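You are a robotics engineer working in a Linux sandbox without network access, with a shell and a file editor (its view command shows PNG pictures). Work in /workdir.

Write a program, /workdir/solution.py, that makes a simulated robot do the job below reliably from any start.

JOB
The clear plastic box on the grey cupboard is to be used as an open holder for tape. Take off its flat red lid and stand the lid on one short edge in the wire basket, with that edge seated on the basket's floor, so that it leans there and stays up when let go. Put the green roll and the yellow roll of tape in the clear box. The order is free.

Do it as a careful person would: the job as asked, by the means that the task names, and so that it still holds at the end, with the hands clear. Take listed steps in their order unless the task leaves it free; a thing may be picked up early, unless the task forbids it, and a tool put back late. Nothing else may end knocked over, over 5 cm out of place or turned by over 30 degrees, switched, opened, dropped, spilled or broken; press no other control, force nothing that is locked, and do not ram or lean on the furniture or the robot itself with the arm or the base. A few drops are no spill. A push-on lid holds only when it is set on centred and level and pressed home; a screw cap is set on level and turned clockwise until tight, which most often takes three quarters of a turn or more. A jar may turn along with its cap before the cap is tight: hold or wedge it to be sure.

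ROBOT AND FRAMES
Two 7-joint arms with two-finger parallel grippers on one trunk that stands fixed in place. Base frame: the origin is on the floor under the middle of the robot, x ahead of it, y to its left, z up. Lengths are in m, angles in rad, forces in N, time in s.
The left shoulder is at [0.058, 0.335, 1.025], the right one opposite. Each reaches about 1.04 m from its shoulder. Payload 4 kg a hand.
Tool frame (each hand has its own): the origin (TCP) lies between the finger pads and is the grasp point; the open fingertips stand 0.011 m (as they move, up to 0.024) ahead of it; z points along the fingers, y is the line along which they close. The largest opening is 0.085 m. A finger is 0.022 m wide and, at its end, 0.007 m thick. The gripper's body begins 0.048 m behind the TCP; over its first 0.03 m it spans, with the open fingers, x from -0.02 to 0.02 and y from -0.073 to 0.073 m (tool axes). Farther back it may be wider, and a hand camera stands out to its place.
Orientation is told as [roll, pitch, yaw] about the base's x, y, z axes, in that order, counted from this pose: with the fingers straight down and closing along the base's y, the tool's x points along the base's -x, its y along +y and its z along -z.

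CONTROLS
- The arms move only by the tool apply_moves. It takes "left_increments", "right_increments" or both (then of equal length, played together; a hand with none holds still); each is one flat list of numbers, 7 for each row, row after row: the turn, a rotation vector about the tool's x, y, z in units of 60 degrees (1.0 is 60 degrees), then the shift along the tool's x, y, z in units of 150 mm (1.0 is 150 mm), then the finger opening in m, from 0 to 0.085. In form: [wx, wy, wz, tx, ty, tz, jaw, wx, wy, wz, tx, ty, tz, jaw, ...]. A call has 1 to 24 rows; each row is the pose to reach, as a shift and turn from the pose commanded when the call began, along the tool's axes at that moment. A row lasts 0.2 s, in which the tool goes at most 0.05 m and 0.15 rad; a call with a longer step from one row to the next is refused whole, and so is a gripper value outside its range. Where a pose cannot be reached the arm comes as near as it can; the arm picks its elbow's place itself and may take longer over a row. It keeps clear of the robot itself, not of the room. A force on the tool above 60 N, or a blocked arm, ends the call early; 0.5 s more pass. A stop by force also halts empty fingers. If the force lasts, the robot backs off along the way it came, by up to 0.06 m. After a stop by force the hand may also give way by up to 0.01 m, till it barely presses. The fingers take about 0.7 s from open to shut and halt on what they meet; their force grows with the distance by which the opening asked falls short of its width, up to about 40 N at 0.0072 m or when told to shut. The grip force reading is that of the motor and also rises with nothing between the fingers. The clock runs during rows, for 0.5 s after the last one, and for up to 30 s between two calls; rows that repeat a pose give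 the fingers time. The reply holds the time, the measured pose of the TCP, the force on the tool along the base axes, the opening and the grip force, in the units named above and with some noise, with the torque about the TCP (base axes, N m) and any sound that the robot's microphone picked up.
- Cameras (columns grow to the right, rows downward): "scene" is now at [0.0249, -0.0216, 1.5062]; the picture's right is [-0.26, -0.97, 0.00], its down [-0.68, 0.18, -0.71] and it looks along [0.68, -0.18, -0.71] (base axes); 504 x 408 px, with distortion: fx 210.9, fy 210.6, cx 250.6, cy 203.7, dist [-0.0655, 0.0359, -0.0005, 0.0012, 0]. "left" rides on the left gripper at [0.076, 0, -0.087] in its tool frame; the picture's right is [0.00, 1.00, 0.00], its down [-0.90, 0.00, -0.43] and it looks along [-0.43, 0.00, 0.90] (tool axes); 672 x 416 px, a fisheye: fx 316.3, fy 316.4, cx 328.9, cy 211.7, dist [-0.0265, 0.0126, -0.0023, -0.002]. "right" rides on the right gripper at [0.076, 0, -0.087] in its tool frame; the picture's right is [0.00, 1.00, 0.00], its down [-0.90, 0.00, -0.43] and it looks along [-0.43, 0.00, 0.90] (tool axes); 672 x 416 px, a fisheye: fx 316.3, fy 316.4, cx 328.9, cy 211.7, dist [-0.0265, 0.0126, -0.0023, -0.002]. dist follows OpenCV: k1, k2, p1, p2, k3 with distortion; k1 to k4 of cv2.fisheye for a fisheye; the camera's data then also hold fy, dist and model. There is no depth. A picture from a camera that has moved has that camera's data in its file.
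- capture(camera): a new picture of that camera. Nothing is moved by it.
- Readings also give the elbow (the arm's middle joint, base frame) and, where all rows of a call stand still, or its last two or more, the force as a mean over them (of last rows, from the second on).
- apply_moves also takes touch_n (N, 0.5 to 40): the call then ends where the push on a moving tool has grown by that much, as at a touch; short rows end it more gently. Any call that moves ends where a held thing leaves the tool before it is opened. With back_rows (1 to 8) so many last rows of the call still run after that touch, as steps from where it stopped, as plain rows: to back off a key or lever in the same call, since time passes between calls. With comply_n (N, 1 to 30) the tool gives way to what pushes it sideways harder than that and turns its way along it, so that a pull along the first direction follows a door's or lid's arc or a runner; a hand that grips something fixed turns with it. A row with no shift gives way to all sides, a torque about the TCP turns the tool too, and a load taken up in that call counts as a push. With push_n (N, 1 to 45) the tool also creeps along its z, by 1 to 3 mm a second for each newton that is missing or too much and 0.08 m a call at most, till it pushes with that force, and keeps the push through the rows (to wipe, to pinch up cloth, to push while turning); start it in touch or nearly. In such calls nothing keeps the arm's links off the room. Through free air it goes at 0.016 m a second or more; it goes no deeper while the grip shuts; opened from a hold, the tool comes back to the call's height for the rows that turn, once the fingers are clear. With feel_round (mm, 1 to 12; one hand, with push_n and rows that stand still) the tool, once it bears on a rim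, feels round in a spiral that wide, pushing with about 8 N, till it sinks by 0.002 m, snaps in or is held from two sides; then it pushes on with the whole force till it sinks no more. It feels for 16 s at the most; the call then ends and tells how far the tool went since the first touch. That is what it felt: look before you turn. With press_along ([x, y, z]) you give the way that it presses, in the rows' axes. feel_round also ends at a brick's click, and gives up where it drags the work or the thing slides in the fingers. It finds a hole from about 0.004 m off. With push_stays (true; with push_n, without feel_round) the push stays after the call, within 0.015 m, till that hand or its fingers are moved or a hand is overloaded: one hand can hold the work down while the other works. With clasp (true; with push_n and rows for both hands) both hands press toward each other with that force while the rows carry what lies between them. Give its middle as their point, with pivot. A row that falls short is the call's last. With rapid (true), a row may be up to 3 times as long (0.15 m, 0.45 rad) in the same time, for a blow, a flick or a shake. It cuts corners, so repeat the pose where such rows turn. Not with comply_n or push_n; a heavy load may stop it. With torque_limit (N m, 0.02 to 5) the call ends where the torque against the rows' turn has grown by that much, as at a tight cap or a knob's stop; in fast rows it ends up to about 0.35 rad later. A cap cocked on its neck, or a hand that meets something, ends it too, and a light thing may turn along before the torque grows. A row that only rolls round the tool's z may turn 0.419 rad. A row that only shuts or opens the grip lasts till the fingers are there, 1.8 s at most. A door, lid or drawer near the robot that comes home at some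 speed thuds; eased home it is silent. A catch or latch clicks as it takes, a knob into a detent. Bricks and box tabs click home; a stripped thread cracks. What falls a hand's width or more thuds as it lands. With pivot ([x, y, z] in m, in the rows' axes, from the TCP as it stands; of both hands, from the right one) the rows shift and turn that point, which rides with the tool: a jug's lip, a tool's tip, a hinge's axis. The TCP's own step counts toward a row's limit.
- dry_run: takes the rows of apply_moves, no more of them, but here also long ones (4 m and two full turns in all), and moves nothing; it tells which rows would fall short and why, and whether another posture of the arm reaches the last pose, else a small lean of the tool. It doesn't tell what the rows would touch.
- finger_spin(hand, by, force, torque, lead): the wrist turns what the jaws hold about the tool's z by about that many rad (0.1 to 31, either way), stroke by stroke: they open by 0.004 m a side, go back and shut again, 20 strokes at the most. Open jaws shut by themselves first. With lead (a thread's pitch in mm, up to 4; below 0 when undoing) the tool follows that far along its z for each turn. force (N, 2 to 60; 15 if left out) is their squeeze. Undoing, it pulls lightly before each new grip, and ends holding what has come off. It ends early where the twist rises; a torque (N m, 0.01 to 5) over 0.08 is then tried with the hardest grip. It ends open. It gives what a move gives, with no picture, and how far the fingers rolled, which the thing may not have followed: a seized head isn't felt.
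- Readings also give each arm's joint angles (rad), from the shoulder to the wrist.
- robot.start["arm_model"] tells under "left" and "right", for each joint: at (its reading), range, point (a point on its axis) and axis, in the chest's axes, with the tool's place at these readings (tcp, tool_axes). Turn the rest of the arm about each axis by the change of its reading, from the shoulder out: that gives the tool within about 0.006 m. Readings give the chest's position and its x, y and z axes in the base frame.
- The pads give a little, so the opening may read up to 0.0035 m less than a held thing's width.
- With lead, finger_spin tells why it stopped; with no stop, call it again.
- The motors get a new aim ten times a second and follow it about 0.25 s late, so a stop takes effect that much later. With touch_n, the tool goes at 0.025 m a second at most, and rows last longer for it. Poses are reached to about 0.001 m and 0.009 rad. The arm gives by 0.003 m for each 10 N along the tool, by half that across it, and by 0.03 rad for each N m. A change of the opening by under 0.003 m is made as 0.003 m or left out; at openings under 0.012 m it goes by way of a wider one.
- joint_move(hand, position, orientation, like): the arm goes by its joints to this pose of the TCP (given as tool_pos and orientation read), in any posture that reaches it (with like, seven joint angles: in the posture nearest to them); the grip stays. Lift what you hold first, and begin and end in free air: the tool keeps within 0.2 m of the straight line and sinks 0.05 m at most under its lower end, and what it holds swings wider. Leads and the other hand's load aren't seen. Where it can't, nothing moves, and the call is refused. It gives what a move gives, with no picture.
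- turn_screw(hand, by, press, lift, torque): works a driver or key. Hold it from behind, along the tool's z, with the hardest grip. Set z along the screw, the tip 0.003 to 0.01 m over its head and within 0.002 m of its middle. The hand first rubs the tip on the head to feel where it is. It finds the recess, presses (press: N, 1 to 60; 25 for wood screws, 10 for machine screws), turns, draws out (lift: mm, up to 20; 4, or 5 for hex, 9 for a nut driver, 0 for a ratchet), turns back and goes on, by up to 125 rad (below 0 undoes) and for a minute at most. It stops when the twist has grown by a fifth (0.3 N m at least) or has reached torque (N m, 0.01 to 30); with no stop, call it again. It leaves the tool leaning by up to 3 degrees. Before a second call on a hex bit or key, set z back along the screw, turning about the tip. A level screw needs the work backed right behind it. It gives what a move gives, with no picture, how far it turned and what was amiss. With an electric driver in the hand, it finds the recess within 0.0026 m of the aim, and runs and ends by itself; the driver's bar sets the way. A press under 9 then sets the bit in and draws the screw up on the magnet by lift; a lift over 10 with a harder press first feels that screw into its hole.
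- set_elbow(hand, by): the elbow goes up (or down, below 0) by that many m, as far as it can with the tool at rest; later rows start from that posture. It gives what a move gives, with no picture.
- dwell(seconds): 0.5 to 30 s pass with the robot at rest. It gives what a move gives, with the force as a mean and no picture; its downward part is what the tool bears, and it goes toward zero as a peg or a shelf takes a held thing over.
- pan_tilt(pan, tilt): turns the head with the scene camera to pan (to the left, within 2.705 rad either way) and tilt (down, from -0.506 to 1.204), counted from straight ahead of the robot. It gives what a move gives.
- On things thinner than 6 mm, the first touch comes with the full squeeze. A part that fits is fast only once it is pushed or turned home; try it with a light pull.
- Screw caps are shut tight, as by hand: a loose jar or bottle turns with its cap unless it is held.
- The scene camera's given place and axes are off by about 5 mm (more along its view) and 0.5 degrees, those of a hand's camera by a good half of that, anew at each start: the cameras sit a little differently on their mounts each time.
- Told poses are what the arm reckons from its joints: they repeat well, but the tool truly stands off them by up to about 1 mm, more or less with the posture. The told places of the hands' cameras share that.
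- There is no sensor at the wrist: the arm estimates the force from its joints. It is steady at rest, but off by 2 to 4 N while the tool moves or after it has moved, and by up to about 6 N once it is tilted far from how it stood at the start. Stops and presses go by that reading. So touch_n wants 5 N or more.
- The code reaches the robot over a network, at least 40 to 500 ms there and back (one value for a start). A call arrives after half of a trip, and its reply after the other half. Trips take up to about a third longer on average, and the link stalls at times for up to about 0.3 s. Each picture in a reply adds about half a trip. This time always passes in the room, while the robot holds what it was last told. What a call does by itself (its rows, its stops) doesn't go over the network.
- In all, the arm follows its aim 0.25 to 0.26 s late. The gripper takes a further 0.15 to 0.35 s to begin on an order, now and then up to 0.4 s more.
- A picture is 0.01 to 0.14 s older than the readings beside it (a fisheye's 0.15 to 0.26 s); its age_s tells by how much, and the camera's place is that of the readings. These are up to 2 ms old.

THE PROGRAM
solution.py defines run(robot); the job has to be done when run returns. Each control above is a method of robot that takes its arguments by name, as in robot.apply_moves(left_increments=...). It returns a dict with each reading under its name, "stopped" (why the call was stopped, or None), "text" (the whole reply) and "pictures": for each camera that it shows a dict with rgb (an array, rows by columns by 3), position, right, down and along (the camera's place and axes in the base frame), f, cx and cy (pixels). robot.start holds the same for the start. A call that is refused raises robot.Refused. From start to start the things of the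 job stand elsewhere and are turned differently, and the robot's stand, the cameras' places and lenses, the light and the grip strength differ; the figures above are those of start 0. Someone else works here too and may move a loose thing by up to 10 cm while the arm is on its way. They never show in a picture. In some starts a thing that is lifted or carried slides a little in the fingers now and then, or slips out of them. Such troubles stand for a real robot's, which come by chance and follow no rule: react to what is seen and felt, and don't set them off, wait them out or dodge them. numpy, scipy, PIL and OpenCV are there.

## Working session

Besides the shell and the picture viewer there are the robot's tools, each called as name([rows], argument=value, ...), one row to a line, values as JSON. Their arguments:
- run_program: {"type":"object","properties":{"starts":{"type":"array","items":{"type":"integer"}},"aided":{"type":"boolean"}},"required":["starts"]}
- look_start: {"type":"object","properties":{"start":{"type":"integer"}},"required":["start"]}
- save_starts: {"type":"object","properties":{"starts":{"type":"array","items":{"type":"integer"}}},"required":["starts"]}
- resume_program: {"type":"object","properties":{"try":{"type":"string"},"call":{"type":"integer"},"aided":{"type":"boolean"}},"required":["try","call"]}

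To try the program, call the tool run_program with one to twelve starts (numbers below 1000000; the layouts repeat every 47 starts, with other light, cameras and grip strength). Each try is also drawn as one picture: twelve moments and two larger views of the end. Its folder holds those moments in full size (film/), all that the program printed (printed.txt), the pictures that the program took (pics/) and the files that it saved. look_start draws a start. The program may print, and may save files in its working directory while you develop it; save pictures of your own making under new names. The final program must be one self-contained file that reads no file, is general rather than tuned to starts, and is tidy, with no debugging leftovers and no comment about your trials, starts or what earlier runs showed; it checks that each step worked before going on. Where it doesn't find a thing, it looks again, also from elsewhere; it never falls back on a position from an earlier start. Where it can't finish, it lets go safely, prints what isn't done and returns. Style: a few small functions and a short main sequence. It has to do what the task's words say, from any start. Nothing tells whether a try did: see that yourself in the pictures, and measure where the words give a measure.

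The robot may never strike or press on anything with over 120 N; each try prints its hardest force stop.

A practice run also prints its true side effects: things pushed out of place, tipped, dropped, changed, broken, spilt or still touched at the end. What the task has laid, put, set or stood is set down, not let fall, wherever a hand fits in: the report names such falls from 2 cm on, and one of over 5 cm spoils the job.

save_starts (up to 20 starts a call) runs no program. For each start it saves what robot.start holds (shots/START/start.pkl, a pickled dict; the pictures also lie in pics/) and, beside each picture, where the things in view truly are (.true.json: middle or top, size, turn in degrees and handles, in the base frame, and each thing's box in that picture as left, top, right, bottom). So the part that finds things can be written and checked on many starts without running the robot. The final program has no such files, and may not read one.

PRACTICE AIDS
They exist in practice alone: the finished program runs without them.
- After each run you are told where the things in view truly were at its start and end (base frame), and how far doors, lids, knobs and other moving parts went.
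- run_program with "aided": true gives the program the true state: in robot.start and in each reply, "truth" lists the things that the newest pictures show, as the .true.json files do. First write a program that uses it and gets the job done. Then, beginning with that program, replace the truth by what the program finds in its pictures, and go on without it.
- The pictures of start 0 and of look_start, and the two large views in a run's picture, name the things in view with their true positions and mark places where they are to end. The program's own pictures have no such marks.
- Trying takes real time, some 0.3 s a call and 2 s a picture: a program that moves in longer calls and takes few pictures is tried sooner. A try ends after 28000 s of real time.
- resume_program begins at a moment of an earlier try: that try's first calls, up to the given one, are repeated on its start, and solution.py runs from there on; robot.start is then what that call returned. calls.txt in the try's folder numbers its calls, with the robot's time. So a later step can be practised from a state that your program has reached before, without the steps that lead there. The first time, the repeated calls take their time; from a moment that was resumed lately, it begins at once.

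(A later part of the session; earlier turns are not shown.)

```bash
cd /workdir && cat src/g_lid.py
```

```text
# ---------------------------------------------------------------- the lid

LID_BALLS = np.array([[x, y, -0.012, 0.018] for x in (-0.072, -0.036, 0, 0.036, 0.072) for y in (-0.032, 0, 0.032)])
FOOT_BALLS = placed(LID_BALLS, shift(z=0.032))  # the box's lower part
BASKET_BALLS = np.array([[0.028, 0, 0.015, 0.045], [-0.028, 0, 0.015, 0.045],
                         [0, 0.018, 0.048, 0.018], [0, -0.018, 0.048, 0.018]])
# The hand comes down behind the box's end and slides in under the lid, which is wider than the fingers open.
HOLD = np.array([shift(x, 0, z) @ aim(0, 20) for x, z in ((-0.105, 0.1), (-0.105, 0.04), (-0.052, 0.022))])
NEARER = shift(-0.03)
PINCHING = hand_balls(0.045)
OVERHANG, PINCH_DEPTH = 0.0106, 0.004  # from the lid's edge to the box's wall, and to the fingertips that peel it
LID_GRIPS = [shift(0.05, side * 0.021, -0.0085) @ aim(-side * (90 + angle), 0, roll) @ shift(z=-tip(0.017))
             for side in (1, -1) for angle in (0, 15, 30, 45) for roll in (90, -90)]
MEETINGS = np.array([shift(x, y, z) @ turn("zy", yaw, roll) for x, y, z, yaw, roll in product(
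    (-0.28, -0.2, -0.12, -0.04), (0.04, 0.1, 0.16, 0.3), (0.15, 0.22), range(0, 360, 15), range(0, 360, 45))])

# The handle halves the basket, so the lid's foot goes into one half and turns to its diagonal on the way down.
# Each stage: the middle of the foot in the basket's frame (mm), then yaw, lean and tilt in the lid's own plane.
WAY_IN = np.array([[40.2, -12.2, 75, -113, 7.5, -10.8],  # over the basket
                   [40.2, -12.2, 40, -113, 7.5, -10.8],  # over its rim
                   [39.9, -10.0, 29, -116, 7.5, -10.8],  # inside it
                   [37.5, -13.2, 20, -121, 7.5, -10.8],  # seated
                   [37.5, -13.2, 16, -121, 7.5, -10.8]])  # pressed on
MIRRORED = WAY_IN * [1, -1, 1, -1, 1, -1] + [0, 0, 0, 180, 0, 0]
UPRIGHT = pose((0, 0, 0.085), np.array([[0, 1, 0], [0, 0, 1], [1, 0, 0]]))
WAYS_IN = [np.array([half @ shift(*row[:3] / 1000) @ turn("zxy", *row[3:]) @ UPRIGHT for row in rows])
           for half in HALVES for rows in (WAY_IN, MIRRORED)]


def blocks_hold(scene, colour, margin=0.006):
    holds = scene["box"] @ np.vstack([HOLD, NEARER @ HOLD])
    return clearance(holds, hand_balls(OPEN), {colour: scene[colour]}).min() < margin


def pinch(along):
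    """The tool's pose on the lid's long edge, with the lower fingertip just under the skirt."""
    return shift(along, 0.049 - PINCH_DEPTH, -0.0085) @ aim(-90, 0, -90) @ shift(z=-tip(0.017))


def plans_to_open(scene):
    """Ways to peel the lid off: cost, how the box is tipped on its far edge to give the left hand room, the grip."""
    holds = scene["box"] @ HOLD
    if reaches("right", holds).all() and clearance(holds, hand_balls(OPEN), scene, "lid", "box", *ROLLS).min() > 0.004:
        for angle, along in product(range(12, 37, 3), (-0.025, 0)):
            tipped, grip = shift(0, -0.038) @ turn("x", angle) @ shift(0, 0.038), pinch(along)
            tools = scene["box"] @ tipped @ LID_ON_BOX @ np.array([grip @ shift(z=-0.03), grip])
            if reaches("left", tools).all() and clearance(tools, hand_balls(0.03), scene, "lid", "box").min() > 0.006:
                return [(0.02 * angle + strain("right", holds).max() + strain("left", tools).max(), tipped, grip)]
    return []


def place_for_box(scene, home):
    """Where the opened box is set down: a little nearer if it is so far off that a hand hardly gets into it."""
    nearer = scene["box"] @ NEARER
    far = min(norm(scene["box"][:2, 3] - SHOULDER[hand][:2]) for hand in HANDS) > 0.8
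    free = clearance(nearer @ HOLD, hand_balls(OPEN), scene, "lid", "box").min() > 0.004
    return nearer if far and free and near(nearer, home, 0.04) else scene["box"]


def check_held(arms, hand):
    require(0.002 < arms.width(hand) < 0.028, "the lid is not between the fingers")


def gauge(arms, hand, grip, pictures, spread=IN_HAND):
    """The pose of the held lid as the pictures show it."""
    check_held(arms, hand)
    lid = follow(pictures, "red", LID, arms.tool(hand) @ inv(grip), spread)
    require(lid is not None, "the lid is not seen in the hand")
    note("gauge", (difference(arms.tool(hand) @ inv(grip), lid) * [1e3, 1e3, 1e3, 57.3, 57.3, 57.3]).round(1))  #D
    arms.hold(hand, LID_BALLS, lid)
    return lid


def touch_box(arms, lid, grip):
    """Touches the held box's wall with the lower fingertip. Returns the lid's felt pose in the right hand's frame."""
    in_hand = inv(arms.tool("right")) @ lid
    arms.move("left", lid @ grip, step=0.004)
    require(arms.feel("left", lid @ grip @ shift(z=0.025), step=0.001, touch_n=6), "the box is not felt")
    ahead = difference(arms.tool("right") @ in_hand @ grip, arms.tool("left"))[2]
    note("EV", "touch%.1f" % (1e3 * ahead))  #D
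    arms.move("left", lid @ grip, step=0.004)
    return in_hand @ shift(y=0.7 * np.clip(OVERHANG - PINCH_DEPTH - ahead, -0.004, 0.004))


def gain_strength(arms, scene):
    """Helps the stretched left arm to pull: its elbow goes aside, and if that will not do the box comes nearer."""
    to, raised = (SHOULDER["left"] - arms.tool("left")[:3, 3])[:2], arms.readings["left_elbow"][2] - 1.0
    arms.call("set_elbow", hand="left", by=-max(raised, 0.01))
    nearer = max(norm(to) - 0.87, 0 if raised > 0.04 else 0.05)
    note("EV", "strength%.0f" % (1e3 * nearer))  #D
    if nearer > 0:
        up, across = shift(z=0.025), shift(*nearer * to / norm(to))
        way = path([up, across @ up], 0.02) @ arms.tool("right") @ inv(HOLD[2])
        require(clearance(way, FOOT_BALLS, scene, "lid", "box").min() > 0, "the box cannot be brought nearer")
        arms.move_both(up)
        arms.move_both(across)


def peel_off(arms, scene, in_hand, grip):
    """The left hand pinches the lid's edge and pulls it up until it bears no load.

    A fingertip that reaches too deep catches on the box's flange; then it puts the lid back and takes it less deep.
    """
    depth, pull, popped, unloaded, pinched = 0, 0.028, False, arms.force("left"), arms.tool("left")
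    for _ in range(7):
        lid = arms.tool("right") @ in_hand
        low, out, high = (lid @ shift(0, y - depth, z) @ grip for y, z in ((0, 0), (0.002, 0.012), (0.002, pull)))
        if arms.jaw["left"]:
            arms.move("left", low, step=0.004)
            arms.grip("left", 0)
            check_held(arms, "left")
            pinched = arms.tool("left")
        arms.feel("left", out, high, step=0.003)
        popped, risen = popped or "pop" in arms.readings.get("heard", ""), near(arms.tool("left"), high, 0.008)
        note("PEEL", depth, pull, popped, (arms.force("left") - unloaded) @ lid[:3, 2], arms.width("left"))  #D
        if arms.width("left") < 0.012:
            depth += 0.0012
        elif risen and (unloaded - arms.force("left")) @ lid[:3, 2] < 6:
            return arms.move("left", shift(z=0.025) @ high, step=0.005)
        else:
            arms.feel("left", low, step=0.003)
            if not risen and not popped:
                gain_strength(arms, scene)
                pinched = arms.tool("left")
                continue
            if not near(arms.tool("left"), pinched, 0.01):
                continue
            depth, pull = (depth - 0.0012, pull) if popped else (depth - 0.0007, pull + 0.008)
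        arms.grip("left", 0.03)
    raise Failed("the lid does not come off")


@contextmanager
def box_tipped(arms, box, tipped, place):
    """The right hand holds the box tipped meanwhile and then sets it down at that place, or back if that failed."""
    arms.move("right", *box @ HOLD[1:], step=0.005, touch_n=15)
    try:
        require(0.07 < arms.grip("right", 0) < 0.083, "the fingers missed the box")
        arms.move("right", box @ tipped @ HOLD[2], step=0.004)
        yield
    except Failed:
        place = box
        arms.draw_back("left")
        raise
    finally:
        height = max(0.003, (arms.tool("right") - box @ tipped @ HOLD[2])[2, 3])
        arms.feel("right", shift(z=height) @ place @ HOLD[2], step=0.004)
        arms.feel("right", place @ HOLD[2], step=0.002, touch_n=8)
        if arms.width("right") < 0.002:  # the box has slipped out and may lie on the fingers
            arms.move("right", place @ HOLD[1], step=0.008)
        arms.grip("right", OPEN)
        arms.move("right", *place @ HOLD[1::-1], step=0.012)


def take_off_lid(arms, scene, place):
    """The right hand holds the box while the left one peels the lid off. Returns that hand and its grip."""
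    tipped, grip = cheapest(plans_to_open(scene), "the box is out of reach")
    arms.travel("right", scene, *scene["box"] @ HOLD)
    lid = follow(arms.both_pictures(), "red", LID, scene["box"] @ LID_ON_BOX, IN_HAND)
    require(lid is not None and near(box_under(lid), scene["box"], 0.008, 4), "the box is no longer there")
    box = box_under(lid)
    lid, place = box @ tipped @ LID_ON_BOX, place @ inv(scene["box"]) @ box
    with box_tipped(arms, box, tipped, place):
        arms.travel("left", scene, lid @ grip @ shift(z=-0.03), lid @ grip, jaw=0.03)
        seen = follow(arms.both_pictures(), "red", LID, lid, IN_HAND)
        require(seen is not None and near(seen, lid, 0.008, 5), "the box slipped")
        note("open", tipped[2, 1], grip[0, 3], "off", difference(lid, seen) * [1e3, 1e3, 1e3, 57.3, 57.3, 57.3])  #D
        peel_off(arms, scene, touch_box(arms, lid, grip), grip)
        scene["box"] = place
        del scene["lid"]
    return "left", inv(gauge(arms, "left", grip, arms.both_pictures(), LOOSE)) @ arms.tool("left")


def loose_lid_grips():
    """Grips on a loose lid, across its edge or on its skirt: a cost and the tool's poses on the way there."""
    places = ((0.01, 0.049, 0), (0.04, 0.049, 0), (0.068, 0.046, 25), (0.078, 0.038, 50), (0.078, 0.038, 85))
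    pinches = ((0, 0.006, 0.025), (0, 0.006, 0.012), (15, 0.005, 0.015), (30, 0.006, 0.01), (0, 0.006, 0.006),
               (20, 0.003, 0.006), (32, 0.003, 0.006), (42, 0.003, 0.005))
    for half, end, (x, y, yaw), roll in product(HALVES, (1, -1), places, (90, -90)):
        edge = half @ shift(end * x, y, -0.0085) @ turn("z", -end * yaw)
        cost = 10 * x + yaw / 100
        for side, (pitch, under, depth) in product((pose(), turn("y", 180)), pinches):
            tool = shift(z=-0.0085 - under) @ aim(-90, pitch) @ shift(0.015, 0, -tip(0.03)) @ turn("z", roll)
            way = [shift(y=0.012) @ tool @ BACK, shift(y=0.012) @ tool, shift(y=-depth) @ tool]
            yield cost + pitch / 50 - 40 * depth, edge @ side @ np.array(way)
        for tilt in range(-66, 67, 22):
            tool = edge @ shift(0, -0.001, 0.0025 - abs(tilt) / 6000) @ turn("yz", tilt, roll + 90) @ shift(z=-tip(0))
            yield cost + abs(tilt) / 50, np.array([tool @ BACK, tool])


def plans_to_pick(scene, *ignored):
    """Ways to take up the lid where it lies: cost, hand and the tool's poses in the lid's frame."""
    for hand, (cost, way) in product(HANDS, loose_lid_grips()):
        tools, balls = np.array([*scene["lid"] @ way, HOVER @ scene["lid"] @ way[-1]]), hand_balls(0.03)
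        room = clearance(tools, balls, scene, "lid", *ignored).min()
        free = room > 0.001 and clearance(tools, balls, {"room": scene["room"]}).min() > 0.005
        if free and reaches(hand, tools).all():
            yield cost + strain(hand, tools).max() - 100 * min(room, 0.012), hand, way


def on_table(lid):
    """The lid's pose, made level if it lies about flat on the cupboard."""
    rests = [flat(lid[:3, 3], heading(lid[:, 0])) @ rest for rest in (shift(z=0.0265), FLIP)]
    return next((rest for rest in rests if near(lid, rest, 0.007, 4)), lid)


def pick_lid(arms, scene, tries=3):
    """Takes up a lid that has slipped out of the fingers, after a closer look. Returns the hand and its grip."""
    before, (hand, way) = scene["lid"], cheapest(plans_to_pick(scene), "the fallen lid is out of reach")
    note("EV pick", hand, way[-1][:3, 3].round(3), way[-1][:3, 2].round(2))  #D
    arms.rest(OTHER[hand], scene)
    arms.travel(hand, scene, hover(hand, before @ way[0]), *before @ way, jaw=0.03)
    look_at(arms, scene, OTHER[hand], before[:3, 3] + [0, 0, 0.03], 0.3)
    lid = follow(arms.both_pictures(), "red", LID, before, ANYHOW)
    require(lid is not None and tries, "the fallen lid is no longer there")
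    scene["lid"] = on_table(lid)
    if not near(scene["lid"], before, 0.008, 5):
        return pick_lid(arms, scene, tries - 1)
    tools = scene["lid"] @ way
    arms.feel(hand, *tools, step=0.005, touch_n=8)
    arms.grip(hand, 0)
    check_held(arms, hand)
    del scene["lid"]
    arms.move(hand, HOVER @ tools[-1], step=0.005)
    return hand, inv(gauge(arms, hand, way[-1], arms.both_pictures(), ANYHOW)) @ arms.tool(hand)


def plans_to_stand(scene, holder="left", held=None):
    """Ways to stand the lid in the basket: cost, hand, grip and the lid's way in. Handovers add to the cost."""
    grips = [(0.6 * (hand == holder), hand, grip) for hand, grip in product(HANDS, LID_GRIPS)]
    if held is not None and any(near(held, grip, 0.015, 15) for grip in LID_GRIPS):
        grips.append((-3, holder, held))
    for (cost, hand, grip), way in product(grips, WAYS_IN):
        tools = scene["basket"] @ way @ grip
        tools = np.array([*tools, tools[-1] @ BACK])
        if norm(to_wrist(hand, tools), axis=1).max() < REACH and reaches(hand, tools).all():
            room = clearance(tools, hand_balls(0.06), scene, "lid").min()
            beside = clearance(scene["basket"] @ way[-1:], LID_BALLS, scene, "lid", "basket", "room")[0]
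            cost += strain(hand, tools).max() - 40 * min(room, 0.03) - 40 * min(beside, 0.015) - 0.5 * tools[-1, 2, 0]
            if room > (0.004 if grip is held else 0.008):
                yield cost, hand, grip, way


def can_take(scene, hand, tools, margin):
    """For each pose on the held lid, whether that hand gets there."""
    able = reaches(hand, tools) & reaches(hand, tools @ BACK)
    for back in (np.eye(4), BACK):
        able[able] = clearance(tools[able] @ back, PINCHING, scene) > margin
    return able


def way_out(hand, lid, grip):
    """The poses by which a hand draws back from its grip on the lid and rises over it."""
    return [lid @ grip @ BACK, lifted(hand, lid @ grip @ BACK, lid[2, 3] + 0.085)]


def gets_away(hand, lid, grip, other_grip):
    """Whether a hand's way out is clear of the lid and of the arm that holds it."""
    swept = arm_balls(hand, inverse(hand, path(way_out(hand, lid, grip)[::-1], 0.025)))
    holder = arm_balls(OTHER[hand], inverse(OTHER[hand], lid @ other_grip[None]))
    return apart(swept, holder) > 0.012 and apart(swept, placed(LID_BALLS, lid)) > 0.004


def meetings(scene, giver, now, grip, wanted):
    """For each wanted grip of the other hand, the cheapest handover: cost, lid's pose, giver's grip, taker's grip."""
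    taker, lids = OTHER[giver], scene["room"] @ MEETINGS
    lids = lids[can_take(scene, giver, lids @ grip, 0.02)]
    lids = lids[clearance(lids, LID_BALLS, scene) > 0.02]
    ways = difference(now, lids @ grip)
    costs = 2 * norm(ways[:, :3], axis=1) + norm(ways[:, 3:], axis=1) + strain(giver, lids @ grip)
    costs += np.maximum(apply(inv(scene["room"]), lids[:, :3, 3]) - [0, 0.1, 0.15], 0) @ [0, 6, 5]
    for new, twist in product(wanted, HALVES):
        gap, tools = apart(placed(PINCHING, twist @ new), placed(PINCHING, grip)), lids @ twist @ new
        able = np.flatnonzero(gap > 0.012 and can_take(scene, taker, tools, 0.025))
        total = costs + strain(taker, tools) - 40 * min(gap, 0.02)
        for i in able[total[able].argsort()][:30]:
            if gets_away(taker, lids[i], twist @ new, grip) and gets_away(giver, lids[i], grip, twist @ new):
                yield total[i], lids[i] @ twist, twist @ grip, new
                break


def plans_to_hand_over(scene, giver, now, grip, hand, wanted):
    """Next handovers on the way to that hand and grip; a hand changes its own grip by way of the other one."""
    if giver != hand:
        return meetings(scene, giver, now, grip, [wanted])
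    return [(cost + 0.7 * back[0], lid, old, new)
            for cost, lid, old, new in meetings(scene, giver, now, grip, LID_GRIPS)
            for back in meetings(scene, OTHER[giver], lid @ new, new, [wanted])]


def hand_over(arms, scene, giver, plans, later):
    """Passes the lid to the other hand, which is to take it through the later poses. Returns its holder and grip."""
    taker, (lid, grip, new) = OTHER[giver], cheapest(plans, "the lid cannot change hands")
    note("handover", apply(inv(scene["room"]), lid[:3, 3]), lid[:3, 0], lid[:3, 2])  #D
    arms.carry(giver, scene, lid @ grip)
    arms.travel(taker, scene, *way_out(taker, lid, new)[::-1], *(stage @ new for stage in (lid, *later)))
    lid = gauge(arms, giver, grip, arms.both_pictures(), LOOSE)
    grip = inv(lid) @ arms.tool(giver)
    crowded = apart(placed(PINCHING, new), placed(PINCHING, grip)) < 0.007
    if crowded or not can_take(scene, taker, lid @ new[None], 0.008):
        note("EV replan")  #D
        return giver, grip
    arms.grip(taker, 0.045)
    arms.move(taker, lid @ new @ BACK, lid @ new, step=0.012)
    arms.grip(taker, 0)
    check_held(arms, taker)
    arms.hold(taker, LID_BALLS, lid)
    arms.grip(giver, 0.045)
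    back, high = way_out(giver, lid, grip)
    arms.feel(giver, back, step=0.005, touch_n=15)
    arms.grip(giver, OPEN)
    arms.feel(giver, high)
    return taker, new


def sight_basket(arms, scene, hand, grip, way):
    """Holds the lid over the basket while the other hand looks at both. Returns the true grip."""
    def liking(view):
        """The view should face the lid, be steep, and pass clear of lid and hand on its way to the basket."""
        balls, ray = placed(np.vstack([load, PINCHING]), arms.tool(hand)), apply(before, [0, 0, 0.03]) - view[:3, 3]
        clear = (norm(np.cross(balls[:, :3] - view[:3, 3], ray / norm(ray)), axis=1) - balls[:, 3]).min()
        return abs(view[:3, 2] @ lids[-1, :3, 2]) - view[2, 2] + 30 * min(clear, 0.04) - 2 * (ray @ across > 0)

    before, load, lids = scene["basket"], arms.load[hand], scene["basket"] @ way
    across = np.cross([0, 0, 1], lids[0, :3, 3] - SHOULDER[hand]) * SENSE[hand][0]
    arms.carry(hand, scene, lifted(hand, lids[0] @ grip, TOP + 0.105, load), *lids @ grip)
    look_at(arms, {**scene, "lid": arms.tool(hand) @ inv(grip)}, OTHER[hand], lids[-1, :3, 3], 0.3, liking)
    pictures = [arms.picture(OTHER[hand]), arms.picture(hand)]
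    lid, guess = gauge(arms, hand, grip, pictures), basket_guess(pictures[0], scene["room"])
    basket = best_fit([fit_basket(pictures[0], before[:3, 3], 0.35), fit_basket(pictures[0], guess)], 1.4)
    require(basket is not None, "the basket is not seen")
    scene["basket"] = basket @ turn("z", 180 * (basket[:, 0] @ before[:, 0] < 0))
    return inv(lid) @ arms.tool(hand)


def stand_lid(arms, scene, hand, grip, way):
    """Seats the lid in the basket and opens the fingers around it. If it does not stay up, it is lifted out again."""
    screen = placed(BASKET_BALLS, scene["basket"])
    arms.move(hand, scene["basket"] @ way[0] @ grip, step=0.005)
    grip = inv(gauge(arms, hand, grip, arms.both_pictures(screen))) @ arms.tool(hand)
    tools = scene["basket"] @ way @ grip
    arms.feel(hand, *tools[:3], step=0.003, touch_n=8)
    if near(arms.tool(hand), tools[2], 0.008):
        arms.feel(hand, *tools[3:], step=0.0008, touch_n=5)
    seated = gauge(arms, hand, grip, arms.both_pictures(screen))
    in_basket("felt", scene["basket"], arms.tool(hand) @ inv(grip))  #D
    in_basket("seen", scene["basket"], seated)  #D
    if seated[2, 3] < TOP + way[3, 2, 3] + 0.0025 and near(seated, scene["basket"] @ way[3], 0.007, 4):
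        arms.grip(hand, 0.021, 0.028, 0.038, 0.05, 0.06)
        lid = follow(arms.both_pictures(screen), "red", LID, seated, LOOSE)
        in_basket("open", scene["basket"], lid)  #D
        if lid is not None and near(lid, seated, 0.009, 6.5):
            scene["lid"] = lid
            with suppress(Failed):
                arms.rest(OTHER[hand], scene)
            arms.move(hand, arms.tool(hand) @ BACK, step=0.008)
            arms.grip(hand, OPEN)
            return True
        arms.grip(hand, 0.04, 0.025, 0)
        arms.hold(hand, LID_BALLS, seated)
    arms.feel(hand, shift(z=0.008) @ arms.tool(hand), tools[0], step=0.005)
    return False


def place_lid(arms, scene, holder, grip):
    """Takes the held lid to the basket, changing hands as needed."""
    for _ in range(10):
        hand, wanted, way = cheapest(plans_to_stand(scene, holder, grip), "the basket is out of reach")
        basket = scene["basket"]
        try:
            arms.rest(OTHER[holder], scene)
            if wanted is grip:
                grip = sight_basket(arms, scene, hand, grip, way)
                usable = any(plan[2] is grip and plan[3] is way for plan in plans_to_stand(scene, hand, grip))
                if usable and near(scene["basket"], basket, 0.008, 5) and stand_lid(arms, scene, hand, grip, way):
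                    return
            else:
                plans = plans_to_hand_over(scene, holder, arms.tool(holder), grip, hand, wanted)
                holder, grip = hand_over(arms, scene, holder, plans, basket @ way if hand != holder else [])
        except Failed as trouble:
            print("Trouble:", trouble)
            note("TROUBLE", trouble)  #D
            check_held(arms, holder)
            arms.let_go(OTHER[holder], scene)
    raise Failed("the lid does not stay up")


# ---------------------------------------------------------------- bringing things into reach

SHOVES = [turn("z", way) @ shift(far) @ turn("z", yaw - way) for far, way, yaw in product(
    (0, 0.018, 0.035), range(0, 360, 45), range(-21, 22, 7)) if far or not way]


def handle_grips():
    """Ways to pinch the bar of the basket's handle: the tool's poses on the way there."""
    for along, yaw, pitch in product((0.012, -0.012), range(0, 360, 10), (25, 32, 40, 50)):
        axes = aim(yaw, pitch)
        roll = np.degrees(np.arctan(axes[1, 1] / (axes[1, 0] + 1e-9)))
        grip = shift(0, along, 0.0585) @ aim(yaw, pitch, roll) @ shift(z=0.012 - tip(0.003))
        yield np.array([grip @ BACK, grip])


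def shoved(scene, name, goal):
    """The new poses of a thing that is slid to a goal and of what rides on it."""
    riders = ["lid"] if is_closed(scene) else [colour for colour in ROLLS if is_stored(scene, colour)]
    return {key: goal @ inv(scene[name]) @ scene[key] for key in ([name, *riders] if name == "box" else [name])}


def plans_to_shove(scene, name, home, then):
    """Small slides of a thing, near its home, after which there are plans: cost, name, hand, way, opening, goal."""
    ways, opening, size = ([HOLD], OPEN, 1) if name == "box" else (handle_grips(), 0.022, 0.72)
    others = {key: scene[key] for key in scene if key not in shoved(scene, name, home)}
    body = FOOT_BALLS * [size, size, 1, 1]

    def free(hand, tools):
        return reaches(hand, tools).all() and clearance(tools, hand_balls(opening), others).min() > 0.004

    takes = [(hand, way) for hand, way in product(HANDS, ways) if free(hand, scene[name] @ way)]
    for goal in (scene[name] @ shove for shove in SHOVES if takes):
        if near(goal, home, 0.038, 23) and clearance(goal[None], body, others)[0] > 0:
            costs = [plan[0] for plan in then({**scene, **shoved(scene, name, goal)})]
            effort = norm(difference(home, goal) * [10, 10, 0, 0, 0, 1])
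            for hand, way in takes if costs else []:
                if free(hand, goal @ way):
                    yield min(costs) + effort + strain(hand, scene[name] @ way).max(), name, hand, way, opening, goal


def plans_to_put_back(scene, home):
    """Slides that take the box back toward its home if it has strayed."""
    return [] if near(scene["box"], home, 0.042, 25) else plans_to_shove(scene, "box", home, lambda moved: [[0]])


def shove(arms, scene, plans):
    name, hand, way, opening, goal = cheapest(plans, "the next thing to take is out of reach")
    note("shove", name, hand, difference(scene[name], goal) * [1e3, 1e3, 1e3, 57.3, 57.3, 57.3])  #D
    tools = scene[name] @ way
    arms.rest(OTHER[hand], scene)
    arms.travel(hand, scene, *tools, *goal @ way[::-1], jaw=opening)
    arms.move(hand, *tools[1:], step=0.005, touch_n=10)
    require(opening - 0.021 < arms.grip(hand, 0) < opening - 0.002, f"the fingers missed the {name}")
    arms.move(hand, shift(z=0.002) @ tools[-1], shift(z=0.002) @ goal @ way[-1], goal @ way[-1], step=0.005, touch_n=15)
    scene.update(shoved(scene, name, goal))
    arms.grip(hand, opening)
    arms.move(hand, *goal @ way[-2::-1], step=0.012)
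    arms.rest(hand, scene)
    arms.grip(hand, OPEN)


def make_way(arms, scene, homes, then):
    """Slides and turns the basket, or else the box, a little so that a step that had no plans gets some."""
    plans = list(plans_to_shove(scene, "basket", homes["basket"], then))
    shove(arms, scene, plans or plans_to_shove(scene, "box", homes["box"], then))
```

```bash
cd /workdir && cat src/a_base.py src/c_arm.py
```

```text
"""Takes the lid off the clear box, stands it in the wire basket and puts both rolls of tape in the box.

The robot looks over the cupboard with both hand cameras, does one part of the job that is still open, and looks again.
The scene maps the name of each thing to its pose as last seen; "room" is the cupboard's frame.
Poses are 4x4 matrices in the base frame; lengths are in m and angles in degrees unless named otherwise.
"""
from contextlib import contextmanager, suppress
from functools import partial
from itertools import product

import cv2
import numpy as np
from numpy.linalg import inv, norm
from scipy.ndimage import gaussian_filter, map_coordinates, uniform_filter, uniform_filter1d
from scipy.optimize import least_squares, minimize
from scipy.spatial import ConvexHull, QhullError
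from scipy.spatial.transform import Rotation

TOP = 0.80  # height of the cupboard's top
HANDS = ("left", "right")
OTHER = {"left": "right", "right": "left"}
ROLLS = ("green", "yellow")
OPEN = 0.085
NO_BALLS = np.zeros((0, 4))


class Failed(Exception):
    """A step did not work."""


def require(condition, trouble):
    if not condition:
        raise Failed(trouble)


def cheapest(plans, lack):
    """The plan with the least cost, without that cost, which is its first item."""
    best = min(plans, key=lambda plan: plan[0], default=None)
    require(best is not None, lack)
    return best[1:]


# ---------------------------------------------------------------- poses

def pose(place=(0, 0, 0), axes=np.eye(3)):
    matrix = np.eye(4)
    matrix[:3, :3], matrix[:3, 3] = axes, place
    return matrix


def shift(x=0.0, y=0.0, z=0.0):
    return pose((x, y, z))


def turn(axes, *angles):
    """Successive turns about the named axes of the moving frame."""
    return pose(axes=Rotation.from_euler(axes.upper(), angles if axes[1:] else angles[0], degrees=True).as_matrix())


def nudge(step):
    """Six numbers, a shift and a rotation vector in rad, as a pose."""
    return pose(step[:3], Rotation.from_rotvec(step[3:]).as_matrix())


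def difference(start, end):
    """The six numbers that lead from one pose to another, in the axes of the first."""
    step = inv(start) @ end
    return np.concatenate([step[..., :3, 3], Rotation.from_matrix(step[..., :3, :3]).as_rotvec()], axis=-1)


def near(first, second, distance, angle=180):
    step = difference(first, second)
    return norm(step[:3]) <= distance and np.degrees(norm(step[3:])) <= angle


def apply(matrix, points):
    return np.asarray(points) @ matrix[:3, :3].T + matrix[:3, 3]


def inside(block, points, margin=0.0):
    low, high = np.array(block)
    return ((points > low - margin) & (points < high + margin)).all(axis=-1)


def heading(vector):
    return np.degrees(np.arctan2(vector[1], vector[0]))


def flat(place, yaw=0.0):
    """A level pose on the cupboard's top."""
    return shift(place[0], place[1], TOP) @ turn("z", yaw)


def aim(yaw, pitch, roll=0.0):
    """Tool axes with the fingers along that heading, pitched down, and the camera on top for no roll."""
    return turn("zyz", yaw, 90 + pitch, 180 + roll)


HALF_TURN = turn("z", 180)
HALVES = (np.eye(4), HALF_TURN)
FLIP = turn("x", 180)
BACK = shift(z=-0.06)


# ---------------------------------------------------------------- what the arms reach and what they would touch

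SHOULDER = {"left": np.array([0.06, 0.33, 1.025]), "right": np.array([0.06, -0.33, 1.025])}
SENSE = {"left": np.array([-1, 1, 1, 1, 1, 1, 1]), "right": np.array([1, 1, -1, 1, -1, 1, -1])}
LIMITS = np.array([3.054, 2.199, 3.054, 2.53, 3.054, 2.042, 3.054])
LINKS = (0.4208, 0.3143, 0.3095)
REACH = 0.727
CAMERA = shift(0.076, 0, -0.087) @ turn("yz", -25.57, 90)

# Upright blocks in each thing's frame: middle x and y, half sizes, bottom, top, corner radius, wall thickness.
# What must not be brushed is drawn larger than it is.
BLOCKS = {"room": [(0.1425, 0.0175, 0.4875, 0.2225, -0.8, -0.005, 0, 1),  # cupboard
                   (0, -0.72, 2, 0.5, -0.8, 2, 0, 1),  # wall
                   (0.445, 0.01, 0.185, 0.105, 0, 0.15, 0, 1),  # cleaner
                   (0.255, -0.2, 0.03, 0.025, 0, 0.21, 0, 1),  # its plug
                   (0.275, -0.14, 0.025, 0.06, 0, 0.07, 0, 1)],  # its cord
          "box": [(0, 0, 0.081, 0.045, 0.05, 0.061, 0.028, 0.008), (0, 0, 0.076, 0.04, 0, 0.05, 0.024, 0.003)],
          "lid": [(0, 0, 0.091, 0.055, -0.023, 0.006, 0.036, 1), (0, 0, 0.091, 0.031, -0.034, 0, 0, 1)],
          "basket": [(0, 0, 0.062, 0.039, 0, 0.033, 0, 1), (0, 0, 0.003, 0.038, 0, 0.061, 0, 1)],
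          "green": [(0, 0, 0.031, 0.031, 0, 0.019, 0.031, 1)],
          "yellow": [(0, 0, 0.031, 0.031, 0, 0.019, 0.031, 1)]}


def joint_pair(swing, bend):
    return Rotation.from_euler("ZY", np.column_stack([swing, bend])).as_matrix()


def forward(hand, joints):
    """The tool's poses at these sets of joint angles."""
    q, tools = (joints * SENSE[hand]).T, np.array([pose(SHOULDER[hand])] * len(joints))
    for swing, bend, length in zip([*q[:6:2], q[6] + np.pi], [*q[1::2], 0 * q[6]], [*LINKS, 0]):
        tools[:, :3, :3] = tools[:, :3, :3] @ joint_pair(swing, bend)
        tools = tools @ shift(z=length)
    return tools


def to_wrist(hand, tools):
    return tools[..., :3, 3] - LINKS[2] * tools[..., :3, 2] - SHOULDER[hand]


def inverse(hand, tools, swivel=0.2, flip=1):
    """Joint angles for these poses, with the elbow swung outward by swivel (rad) and the wrist bent either way."""
    def angles(axes, vectors, sign=1):
        x, y, z = np.einsum("nij,ni->jn", axes, vectors)
        return np.arctan2(sign * y, sign * x), sign * np.arctan2(np.hypot(x, y), z)

    axes, reach, q = np.array([np.eye(3)] * len(tools)), to_wrist(hand, tools), []
    span = norm(reach, axis=1, keepdims=True)
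    along = (LINKS[0] ** 2 - LINKS[1] ** 2 + span ** 2) / (2 * span)
    outward = joint_pair(*angles(axes, reach)) @ [-np.cos(swivel), -SENSE[hand][0] * np.sin(swivel), 0]
    elbow = along * reach / span + np.sqrt(np.maximum(LINKS[0] ** 2 - along ** 2, 1e-4)) * outward
    lean = 1 if swivel else np.copysign(1, (elbow * reach)[:, :2].sum(axis=1))
    for link, sign in ((elbow, lean), (reach - elbow, 1), (tools[:, :3, 2], flip)):
        q += angles(axes, link, sign)
        axes = axes @ joint_pair(*q[-2:])
    return np.column_stack([*q, angles(axes, -tools[:, :3, 0])[0]]) * SENSE[hand]


def reaches(hand, tools):
    wrists, bends = to_wrist(hand, tools), np.abs(inverse(hand, tools)[:, 1::2])
    return (norm(wrists, axis=1) < REACH) & (wrists[:, 0] > 0) & (bends < LIMITS[1::2] - 0.1).all(axis=1)


def strain(hand, tools):
    """A cost that grows as poses stretch the arm or bend its joints far."""
    bends = np.abs(inverse(hand, tools)[:, 1::2]) - LIMITS[1::2]
    return 10 * np.maximum(norm(to_wrist(hand, tools), axis=1) - 0.68, 0) + 2 * np.maximum(bends + 0.6, 0).sum(axis=1)


def path(poses, step=0.045, angle=0.14):
    """Poses along straight lines through the given ones, no farther apart than a row may go."""
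    found = []
    for start, end in zip(poses, poses[1:]):
        way = difference(start, end)
        count = int(max(norm(way[:3]) / step, norm(way[3:]) / min(angle, 12 * step))) + 1
        found += [start @ nudge(way * (i + 1) / count) for i in range(count)]
    return np.array(found)


def posture(hand, poses, now):
    """Joint angles for the first pose that leave the joints the most room on the way through the others."""
    tools, rated = path([poses[0], *poses]), []
    for swivel, flip in product((0.2, 0, 0.55, -0.15, 0.9), (1, -1)):
        q = np.unwrap(inverse(hand, tools, swivel, flip), axis=0)
        spare, twist = min((LIMITS - np.abs(q)).min(), 0.45), max(np.abs(q[:, 2]).max() - 1.3, 0)
        rated.append((0.3 * abs(swivel - 0.2) + twist + 0.04 * np.abs(q[0] - now).max() - spare, q[0]))
    return min(rated, key=lambda pair: pair[0])[1]


def tip(jaw):
    """How far the fingertips stand ahead of the TCP at that opening."""
    return np.sqrt(0.0575 ** 2 - (jaw / 2 - 0.0056) ** 2) - 0.033


def hand_balls(jaw):
    """The hand as balls (x, y, z, radius) in the tool's frame."""
    half, end = jaw / 2, tip(jaw)
    finger = [(0.0075, half + 0.0035, end - 0.0035, 0.0035), (0.005, half + 0.0065, end - 0.02, 0.0065),
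              (0.003, half + 0.011, end - 0.036, 0.011), (0.006, half + 0.018, end - 0.05, 0.014),
              (0.004, half / 2 + 0.036, end - 0.07, 0.014), (0.002, 0.051 + jaw / 10, -0.066 - jaw / 5, 0.012)]
    body = [(0, 0, z, 0.04) for z in (-0.1, -0.13)] + [(0, 0, z, 0.047) for z in (-0.18, -0.22, -0.26, -0.31)]
    body += [(0.08, 0, -0.102, 0.024), (0.058, 0.025, -0.17, 0.027), (0.058, -0.025, -0.17, 0.027),
             (-0.044, 0, -0.115, 0.017)]
    return np.vstack([np.array(finger) * [x, y, 1, 1] for x in (-1, 1) for y in (-1, 1)] + [body])


def placed(balls, where):
    return np.c_[apply(where, balls[:, :3]), balls[:, 3]]


def beyond(*gaps):
    """Signed distance to a block from the signed distances to its faces."""
    return norm(np.maximum(gaps, 0), axis=0) + np.minimum(np.max(gaps, axis=0), 0)


def clearance(tools, balls, scene, *ignored):
    """For each pose, the least distance between balls that ride with it and the things of the scene."""
    least = np.ones(len(tools))
    for name in scene.keys() - ignored:
        x, y, z = (inv(scene[name]) @ tools @ np.c_[balls[:, :3], np.ones(len(balls))].T).transpose(1, 0, 2)[:3]
        for mid_x, mid_y, half_x, half_y, low, high, radius, wall in BLOCKS[name]:
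            side = beyond(np.abs(x - mid_x) - half_x + radius, np.abs(y - mid_y) - half_y + radius) - radius
            gap = beyond(np.maximum(side, -side - wall), np.maximum(low - z, z - high))
            least = np.minimum(least, (gap - balls[:, 3]).min(axis=1))
    return least


def apart(first, second):
    """The least distance between two sets of balls."""
    return (norm(first[:, None, :3] - second[:, :3], axis=-1) - first[:, 3:] - second[:, 3]).min()


def arm_balls(hand, postures, load=NO_BALLS):
    """The arm, the open hand and its load as balls, at all these sets of joint angles."""
    tools, q, balls = forward(hand, postures), (postures * SENSE[hand]).T, np.vstack([hand_balls(OPEN), load])
    elbows = LINKS[0] * joint_pair(*q[:2])[..., 2]
    limbs = SHOULDER[hand] + np.vstack([*np.linspace(0, elbows, 7), *np.linspace(elbows, to_wrist(hand, tools), 7)])
    return np.vstack([*(placed(balls, tool) for tool in tools), np.c_[limbs, np.full(len(limbs), 0.05)]])


def parked(hand, work):
    """A posture high up and back from the place of the work."""
    bearing = heading(work - SHOULDER[hand]) + (35 if hand == "left" else -18)
    return np.array([np.radians(bearing), -0.2, 0, 1.7, 0, 1.35, 0]) * SENSE[hand]


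def routes(start, end):
    """Chains of postures in short steps from one to another: the straight one first, then ever wider detours."""
    for detour in sorted(product((0, 0.3, -0.3), (0, -0.2, -0.45), [0], (0, 0.3, -0.3), [0], [0], [0]), key=norm):
        count = max(int(np.abs(end - start)[:6].max()) + 1, 3 * any(detour))
        share = np.linspace(0, 1, count + 1)[:, None]
        yield start + share * (end - start) + np.sin(np.pi * share) * detour


def lifted(hand, tool, height, balls=hand_balls(OPEN)):
    """The pose raised until the balls are over that height, and drawn back into the arm's reach."""
    tool = shift(z=max(0, height - (apply(tool, balls[:, :3])[:, 2] - balls[:, 3]).min())) @ tool
    reach = to_wrist(hand, tool)
    allowed = np.sqrt(REACH ** 2 - reach[2] ** 2) - 0.001
    return shift(*reach[:2] * min(0, allowed / norm(reach[:2]) - 1)) @ tool
```

```bash
cd /workdir && cat src/f_rolls.py && cat dev/ed.py
```

```text
# ---------------------------------------------------------------- the rolls

ROLL_BALLS = np.array([[0.0215 * np.cos(a), 0.0215 * np.sin(a), 0.0095, 0.0095] for a in np.arange(8) * np.pi / 4])
HOVER = shift(z=0.08)


def hover(hand, tool):
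    return lifted(hand, HOVER @ tool, 0)


def roll_grips():
    """Grips on a roll, by its wall or across it: the tool's pose, the opening before, the width and a cost."""
    for tilt in range(0, 65, 8):
        lean = np.radians(tilt)
        height = 0.003 + 0.011 * np.sin(lean)
        ahead = (0.011 / np.cos(lean) - 0.011 * np.cos(lean) + (0.019 - height) * np.tan(lean)) / 2
        kinds = [(ahead, side * 0.0213, 0.038, 0.019) for side in (1, -1) if tilt < 35] + [(0.004, 0, OPEN, 0.062)]
        for x, y, opening, width in kinds:
            yield shift(x, y, height) @ aim(0, 90 - tilt) @ shift(z=-tip(width)), opening, width, 2 * lean ** 2


def room_for(hand, tools, jaw, scene, *ignored):
    """The clearance of poses that are approached from above; -1 for those out of reach."""
    room = np.full(len(tools), -1.0)
    bearing = heading(tools[:, :3, 3].mean(axis=0) - SHOULDER[hand])
    able = (norm(to_wrist(hand, tools), axis=1) < REACH) & (tools[:, :3, 0] @ turn("z", bearing)[:3, 0] > -0.3)
    if able.any():
        able[able] = reaches(hand, tools[able]) & reaches(hand, shift(z=0.06) @ tools[able])
        room[able] = np.minimum(*(clearance(shift(z=z) @ tools[able], hand_balls(jaw), scene, *ignored)
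                                  for z in (0, 0.05)))
    return room


def roll_plans(scene, colour, goals, costs):
    """Ways to take a roll to one of the goals: cost, hand, grip, opening, width and the two tool poses."""
    goals, costs = (goals[:, None] @ SPINS).reshape(-1, 4, 4), np.repeat(costs, len(SPINS))
    for hand, (grip, opening, width, cost) in product(HANDS, roll_grips()):
        picks, places = scene[colour] @ SPINS @ grip, goals @ grip
        at_pick = np.minimum(room_for(hand, picks, opening, scene, colour), 0.007)
        if at_pick.max() > 0.002 and len(places):
            at_place = np.minimum(room_for(hand, places, width + 0.01, scene, colour), 0.006)
            pick = (200 * at_pick - norm(to_wrist(hand, picks), axis=1)).argmax()
            total = np.where(at_place > 0, cost + costs - 200 * (at_place + at_pick[pick]), np.inf)
            if at_place.max() > 0:
                yield total.min(), hand, grip, opening, width, picks[pick], places[total.argmin()]


def plans_to_store(scene, colour):
    """Plans that set a roll, level or leaning, on the box's floor, far end first, or else on the other roll."""
    leans = [turn("xy", across, along) for across, along in product(range(-16, 17, 8), range(-24, 25, 6))]
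    for floor in (0.004, 0.023):
        goals = np.array([scene["box"] @ shift(x, 0, floor + 0.031 * norm(lean[:2, 2])) @ lean
                          for x in (0.036, -0.036) for lean in leans])
        goals = goals[clearance(goals, ROLL_BALLS, scene, colour, "box", "lid") > -0.003]
        costs = 30 * (goals[:, 2, 3] - TOP) - 10 * apply(inv(scene["box"]), goals[:, :3, 3])[:, 0]
        plans = list(roll_plans(scene, colour, goals, costs))
        if plans or not any(is_stored(scene, other) for other in ROLLS):
            break
    return plans


def plans_to_set_aside(scene, colour):
    """Plans that put a roll on a free place of the cupboard where it is out of the way and easy to reach."""
    goals = np.array([scene["room"] @ shift(x, y) for x in np.arange(-0.29, -0.03, 0.04) for y in (-0.14, 0.14, 0.18)])
    goals = goals[[not blocks_hold({**scene, colour: goal}, colour, 0.02) for goal in goals]]
    free = clearance(goals, ROLL_BALLS, scene, "room")
    costs = norm(goals[:, :3, 3] - scene[colour][:3, 3], axis=1) - 10 * np.minimum(free, 0.08)
    return roll_plans(scene, colour, goals[free > 0.02], costs[free > 0.02])


def pick_roll(arms, scene, colour, hand, opening, width, pick):
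    """From above the roll: looks at it once more, goes down and grips it."""
    roll = follow([arms.picture(hand)], colour, ROLL, scene[colour], LEVEL)
    require(roll is not None and near(roll, scene[colour], 0.025), f"the {colour} roll is no longer there")
    pick, scene[colour] = shift(*roll[:3, 3] - scene[colour][:3, 3]) @ pick, roll
    require(clearance(pick[None], hand_balls(opening), scene, colour)[0] > -0.003, f"the {colour} roll is hemmed in")
    arms.grip(hand, opening)
    arms.move(hand, shift(z=0.05) @ pick, pick, step=0.005, touch_n=10)
    require(abs(arms.grip(hand, 0) - width) < 0.006, f"the fingers missed the {colour} roll")
    arms.hold(hand, ROLL_BALLS, scene.pop(colour))


def sight_box(arms, scene, hand):
    """The open box as the hand over it sees it, or else the other hand; None if neither does."""
    box = best_fit([fit_rim([arms.picture(hand)], scene["box"])], 0.3)
    if box is None or not near(box, scene["box"], 0.012, 6):
        look_at(arms, scene, OTHER[hand], scene["box"][:3, 3], 0.35)
        box = best_fit([fit_rim([arms.picture(OTHER[hand])], scene["box"])], 0.3)
        arms.rest(OTHER[hand], scene)
    return box


def lower_roll(arms, hand, place):
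    """Tells whether the held roll comes down to about that place."""
    arms.feel(hand, shift(z=0.06) @ place, place, step=0.005, touch_n=8)
    return near(arms.tool(hand), place, 0.022)


def move_roll(arms, scene, colour, plans):
    """Carries out the cheapest plan. If the box has moved or the roll does not go in, it goes back to where it lay."""
    hand, grip, opening, width, pick, place = cheapest(plans, f"the {colour} roll is out of reach")
    note("roll plan", colour, hand, width, pick[2, 2], place[2, 2], (inv(scene["box"]) @ place @ inv(grip))[:3, 2:].T.ravel())  #D
    into_box = is_stored({**scene, colour: place @ inv(grip)}, colour)
    arms.rest(OTHER[hand], scene)
    arms.travel(hand, scene, hover(hand, pick), pick, HOVER @ pick, HOVER @ place, place)
    pick_roll(arms, scene, colour, hand, opening, width, pick)
    arms.carry(hand, scene, hover(hand, place), place)
    box = sight_box(arms, scene, hand) if into_box else scene["box"]
    require(abs(arms.width(hand) - width) < 0.006, f"the {colour} roll slipped")
    unmoved = box is not None and near(box, scene["box"], 0.015, 8)
    note("EV", unmoved and "b%.0f" % (1e3 * norm(difference(box, scene["box"])[:3])))  #D
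    if not (unmoved and lower_roll(arms, hand, box @ inv(scene["box"]) @ place)):
        note("EV putback")  #D
        arms.carry(hand, scene, hover(hand, pick), pick)
        lower_roll(arms, hand, pick)
    arms.grip(hand, width + 0.003, width + 0.012)
    place = arms.tool(hand)
    scene[colour] = place @ inv(grip)
    arms.move(hand, shift(z=0.06) @ place, hover(hand, place), step=0.01)
    arms.rest(hand, scene)
    arms.grip(hand, OPEN)


def sub(f,*pairs):
    p=f'/workdir/{f}.py'; s=open(p).read()
    for a,b in zip(pairs[::2],pairs[1::2]):
        assert s.count(a)==1,(f,a,s.count(a)); s=s.replace(a,b)
    open(p,'w').write(s)
def block(f,start,end,new):
    p=f'/workdir/{f}.py'; s=open(p).read(); a=s.index(start); b=s.index(end,a+1) if end else len(s); open(p,'w').write(s[:a]+new+s[b:])
```

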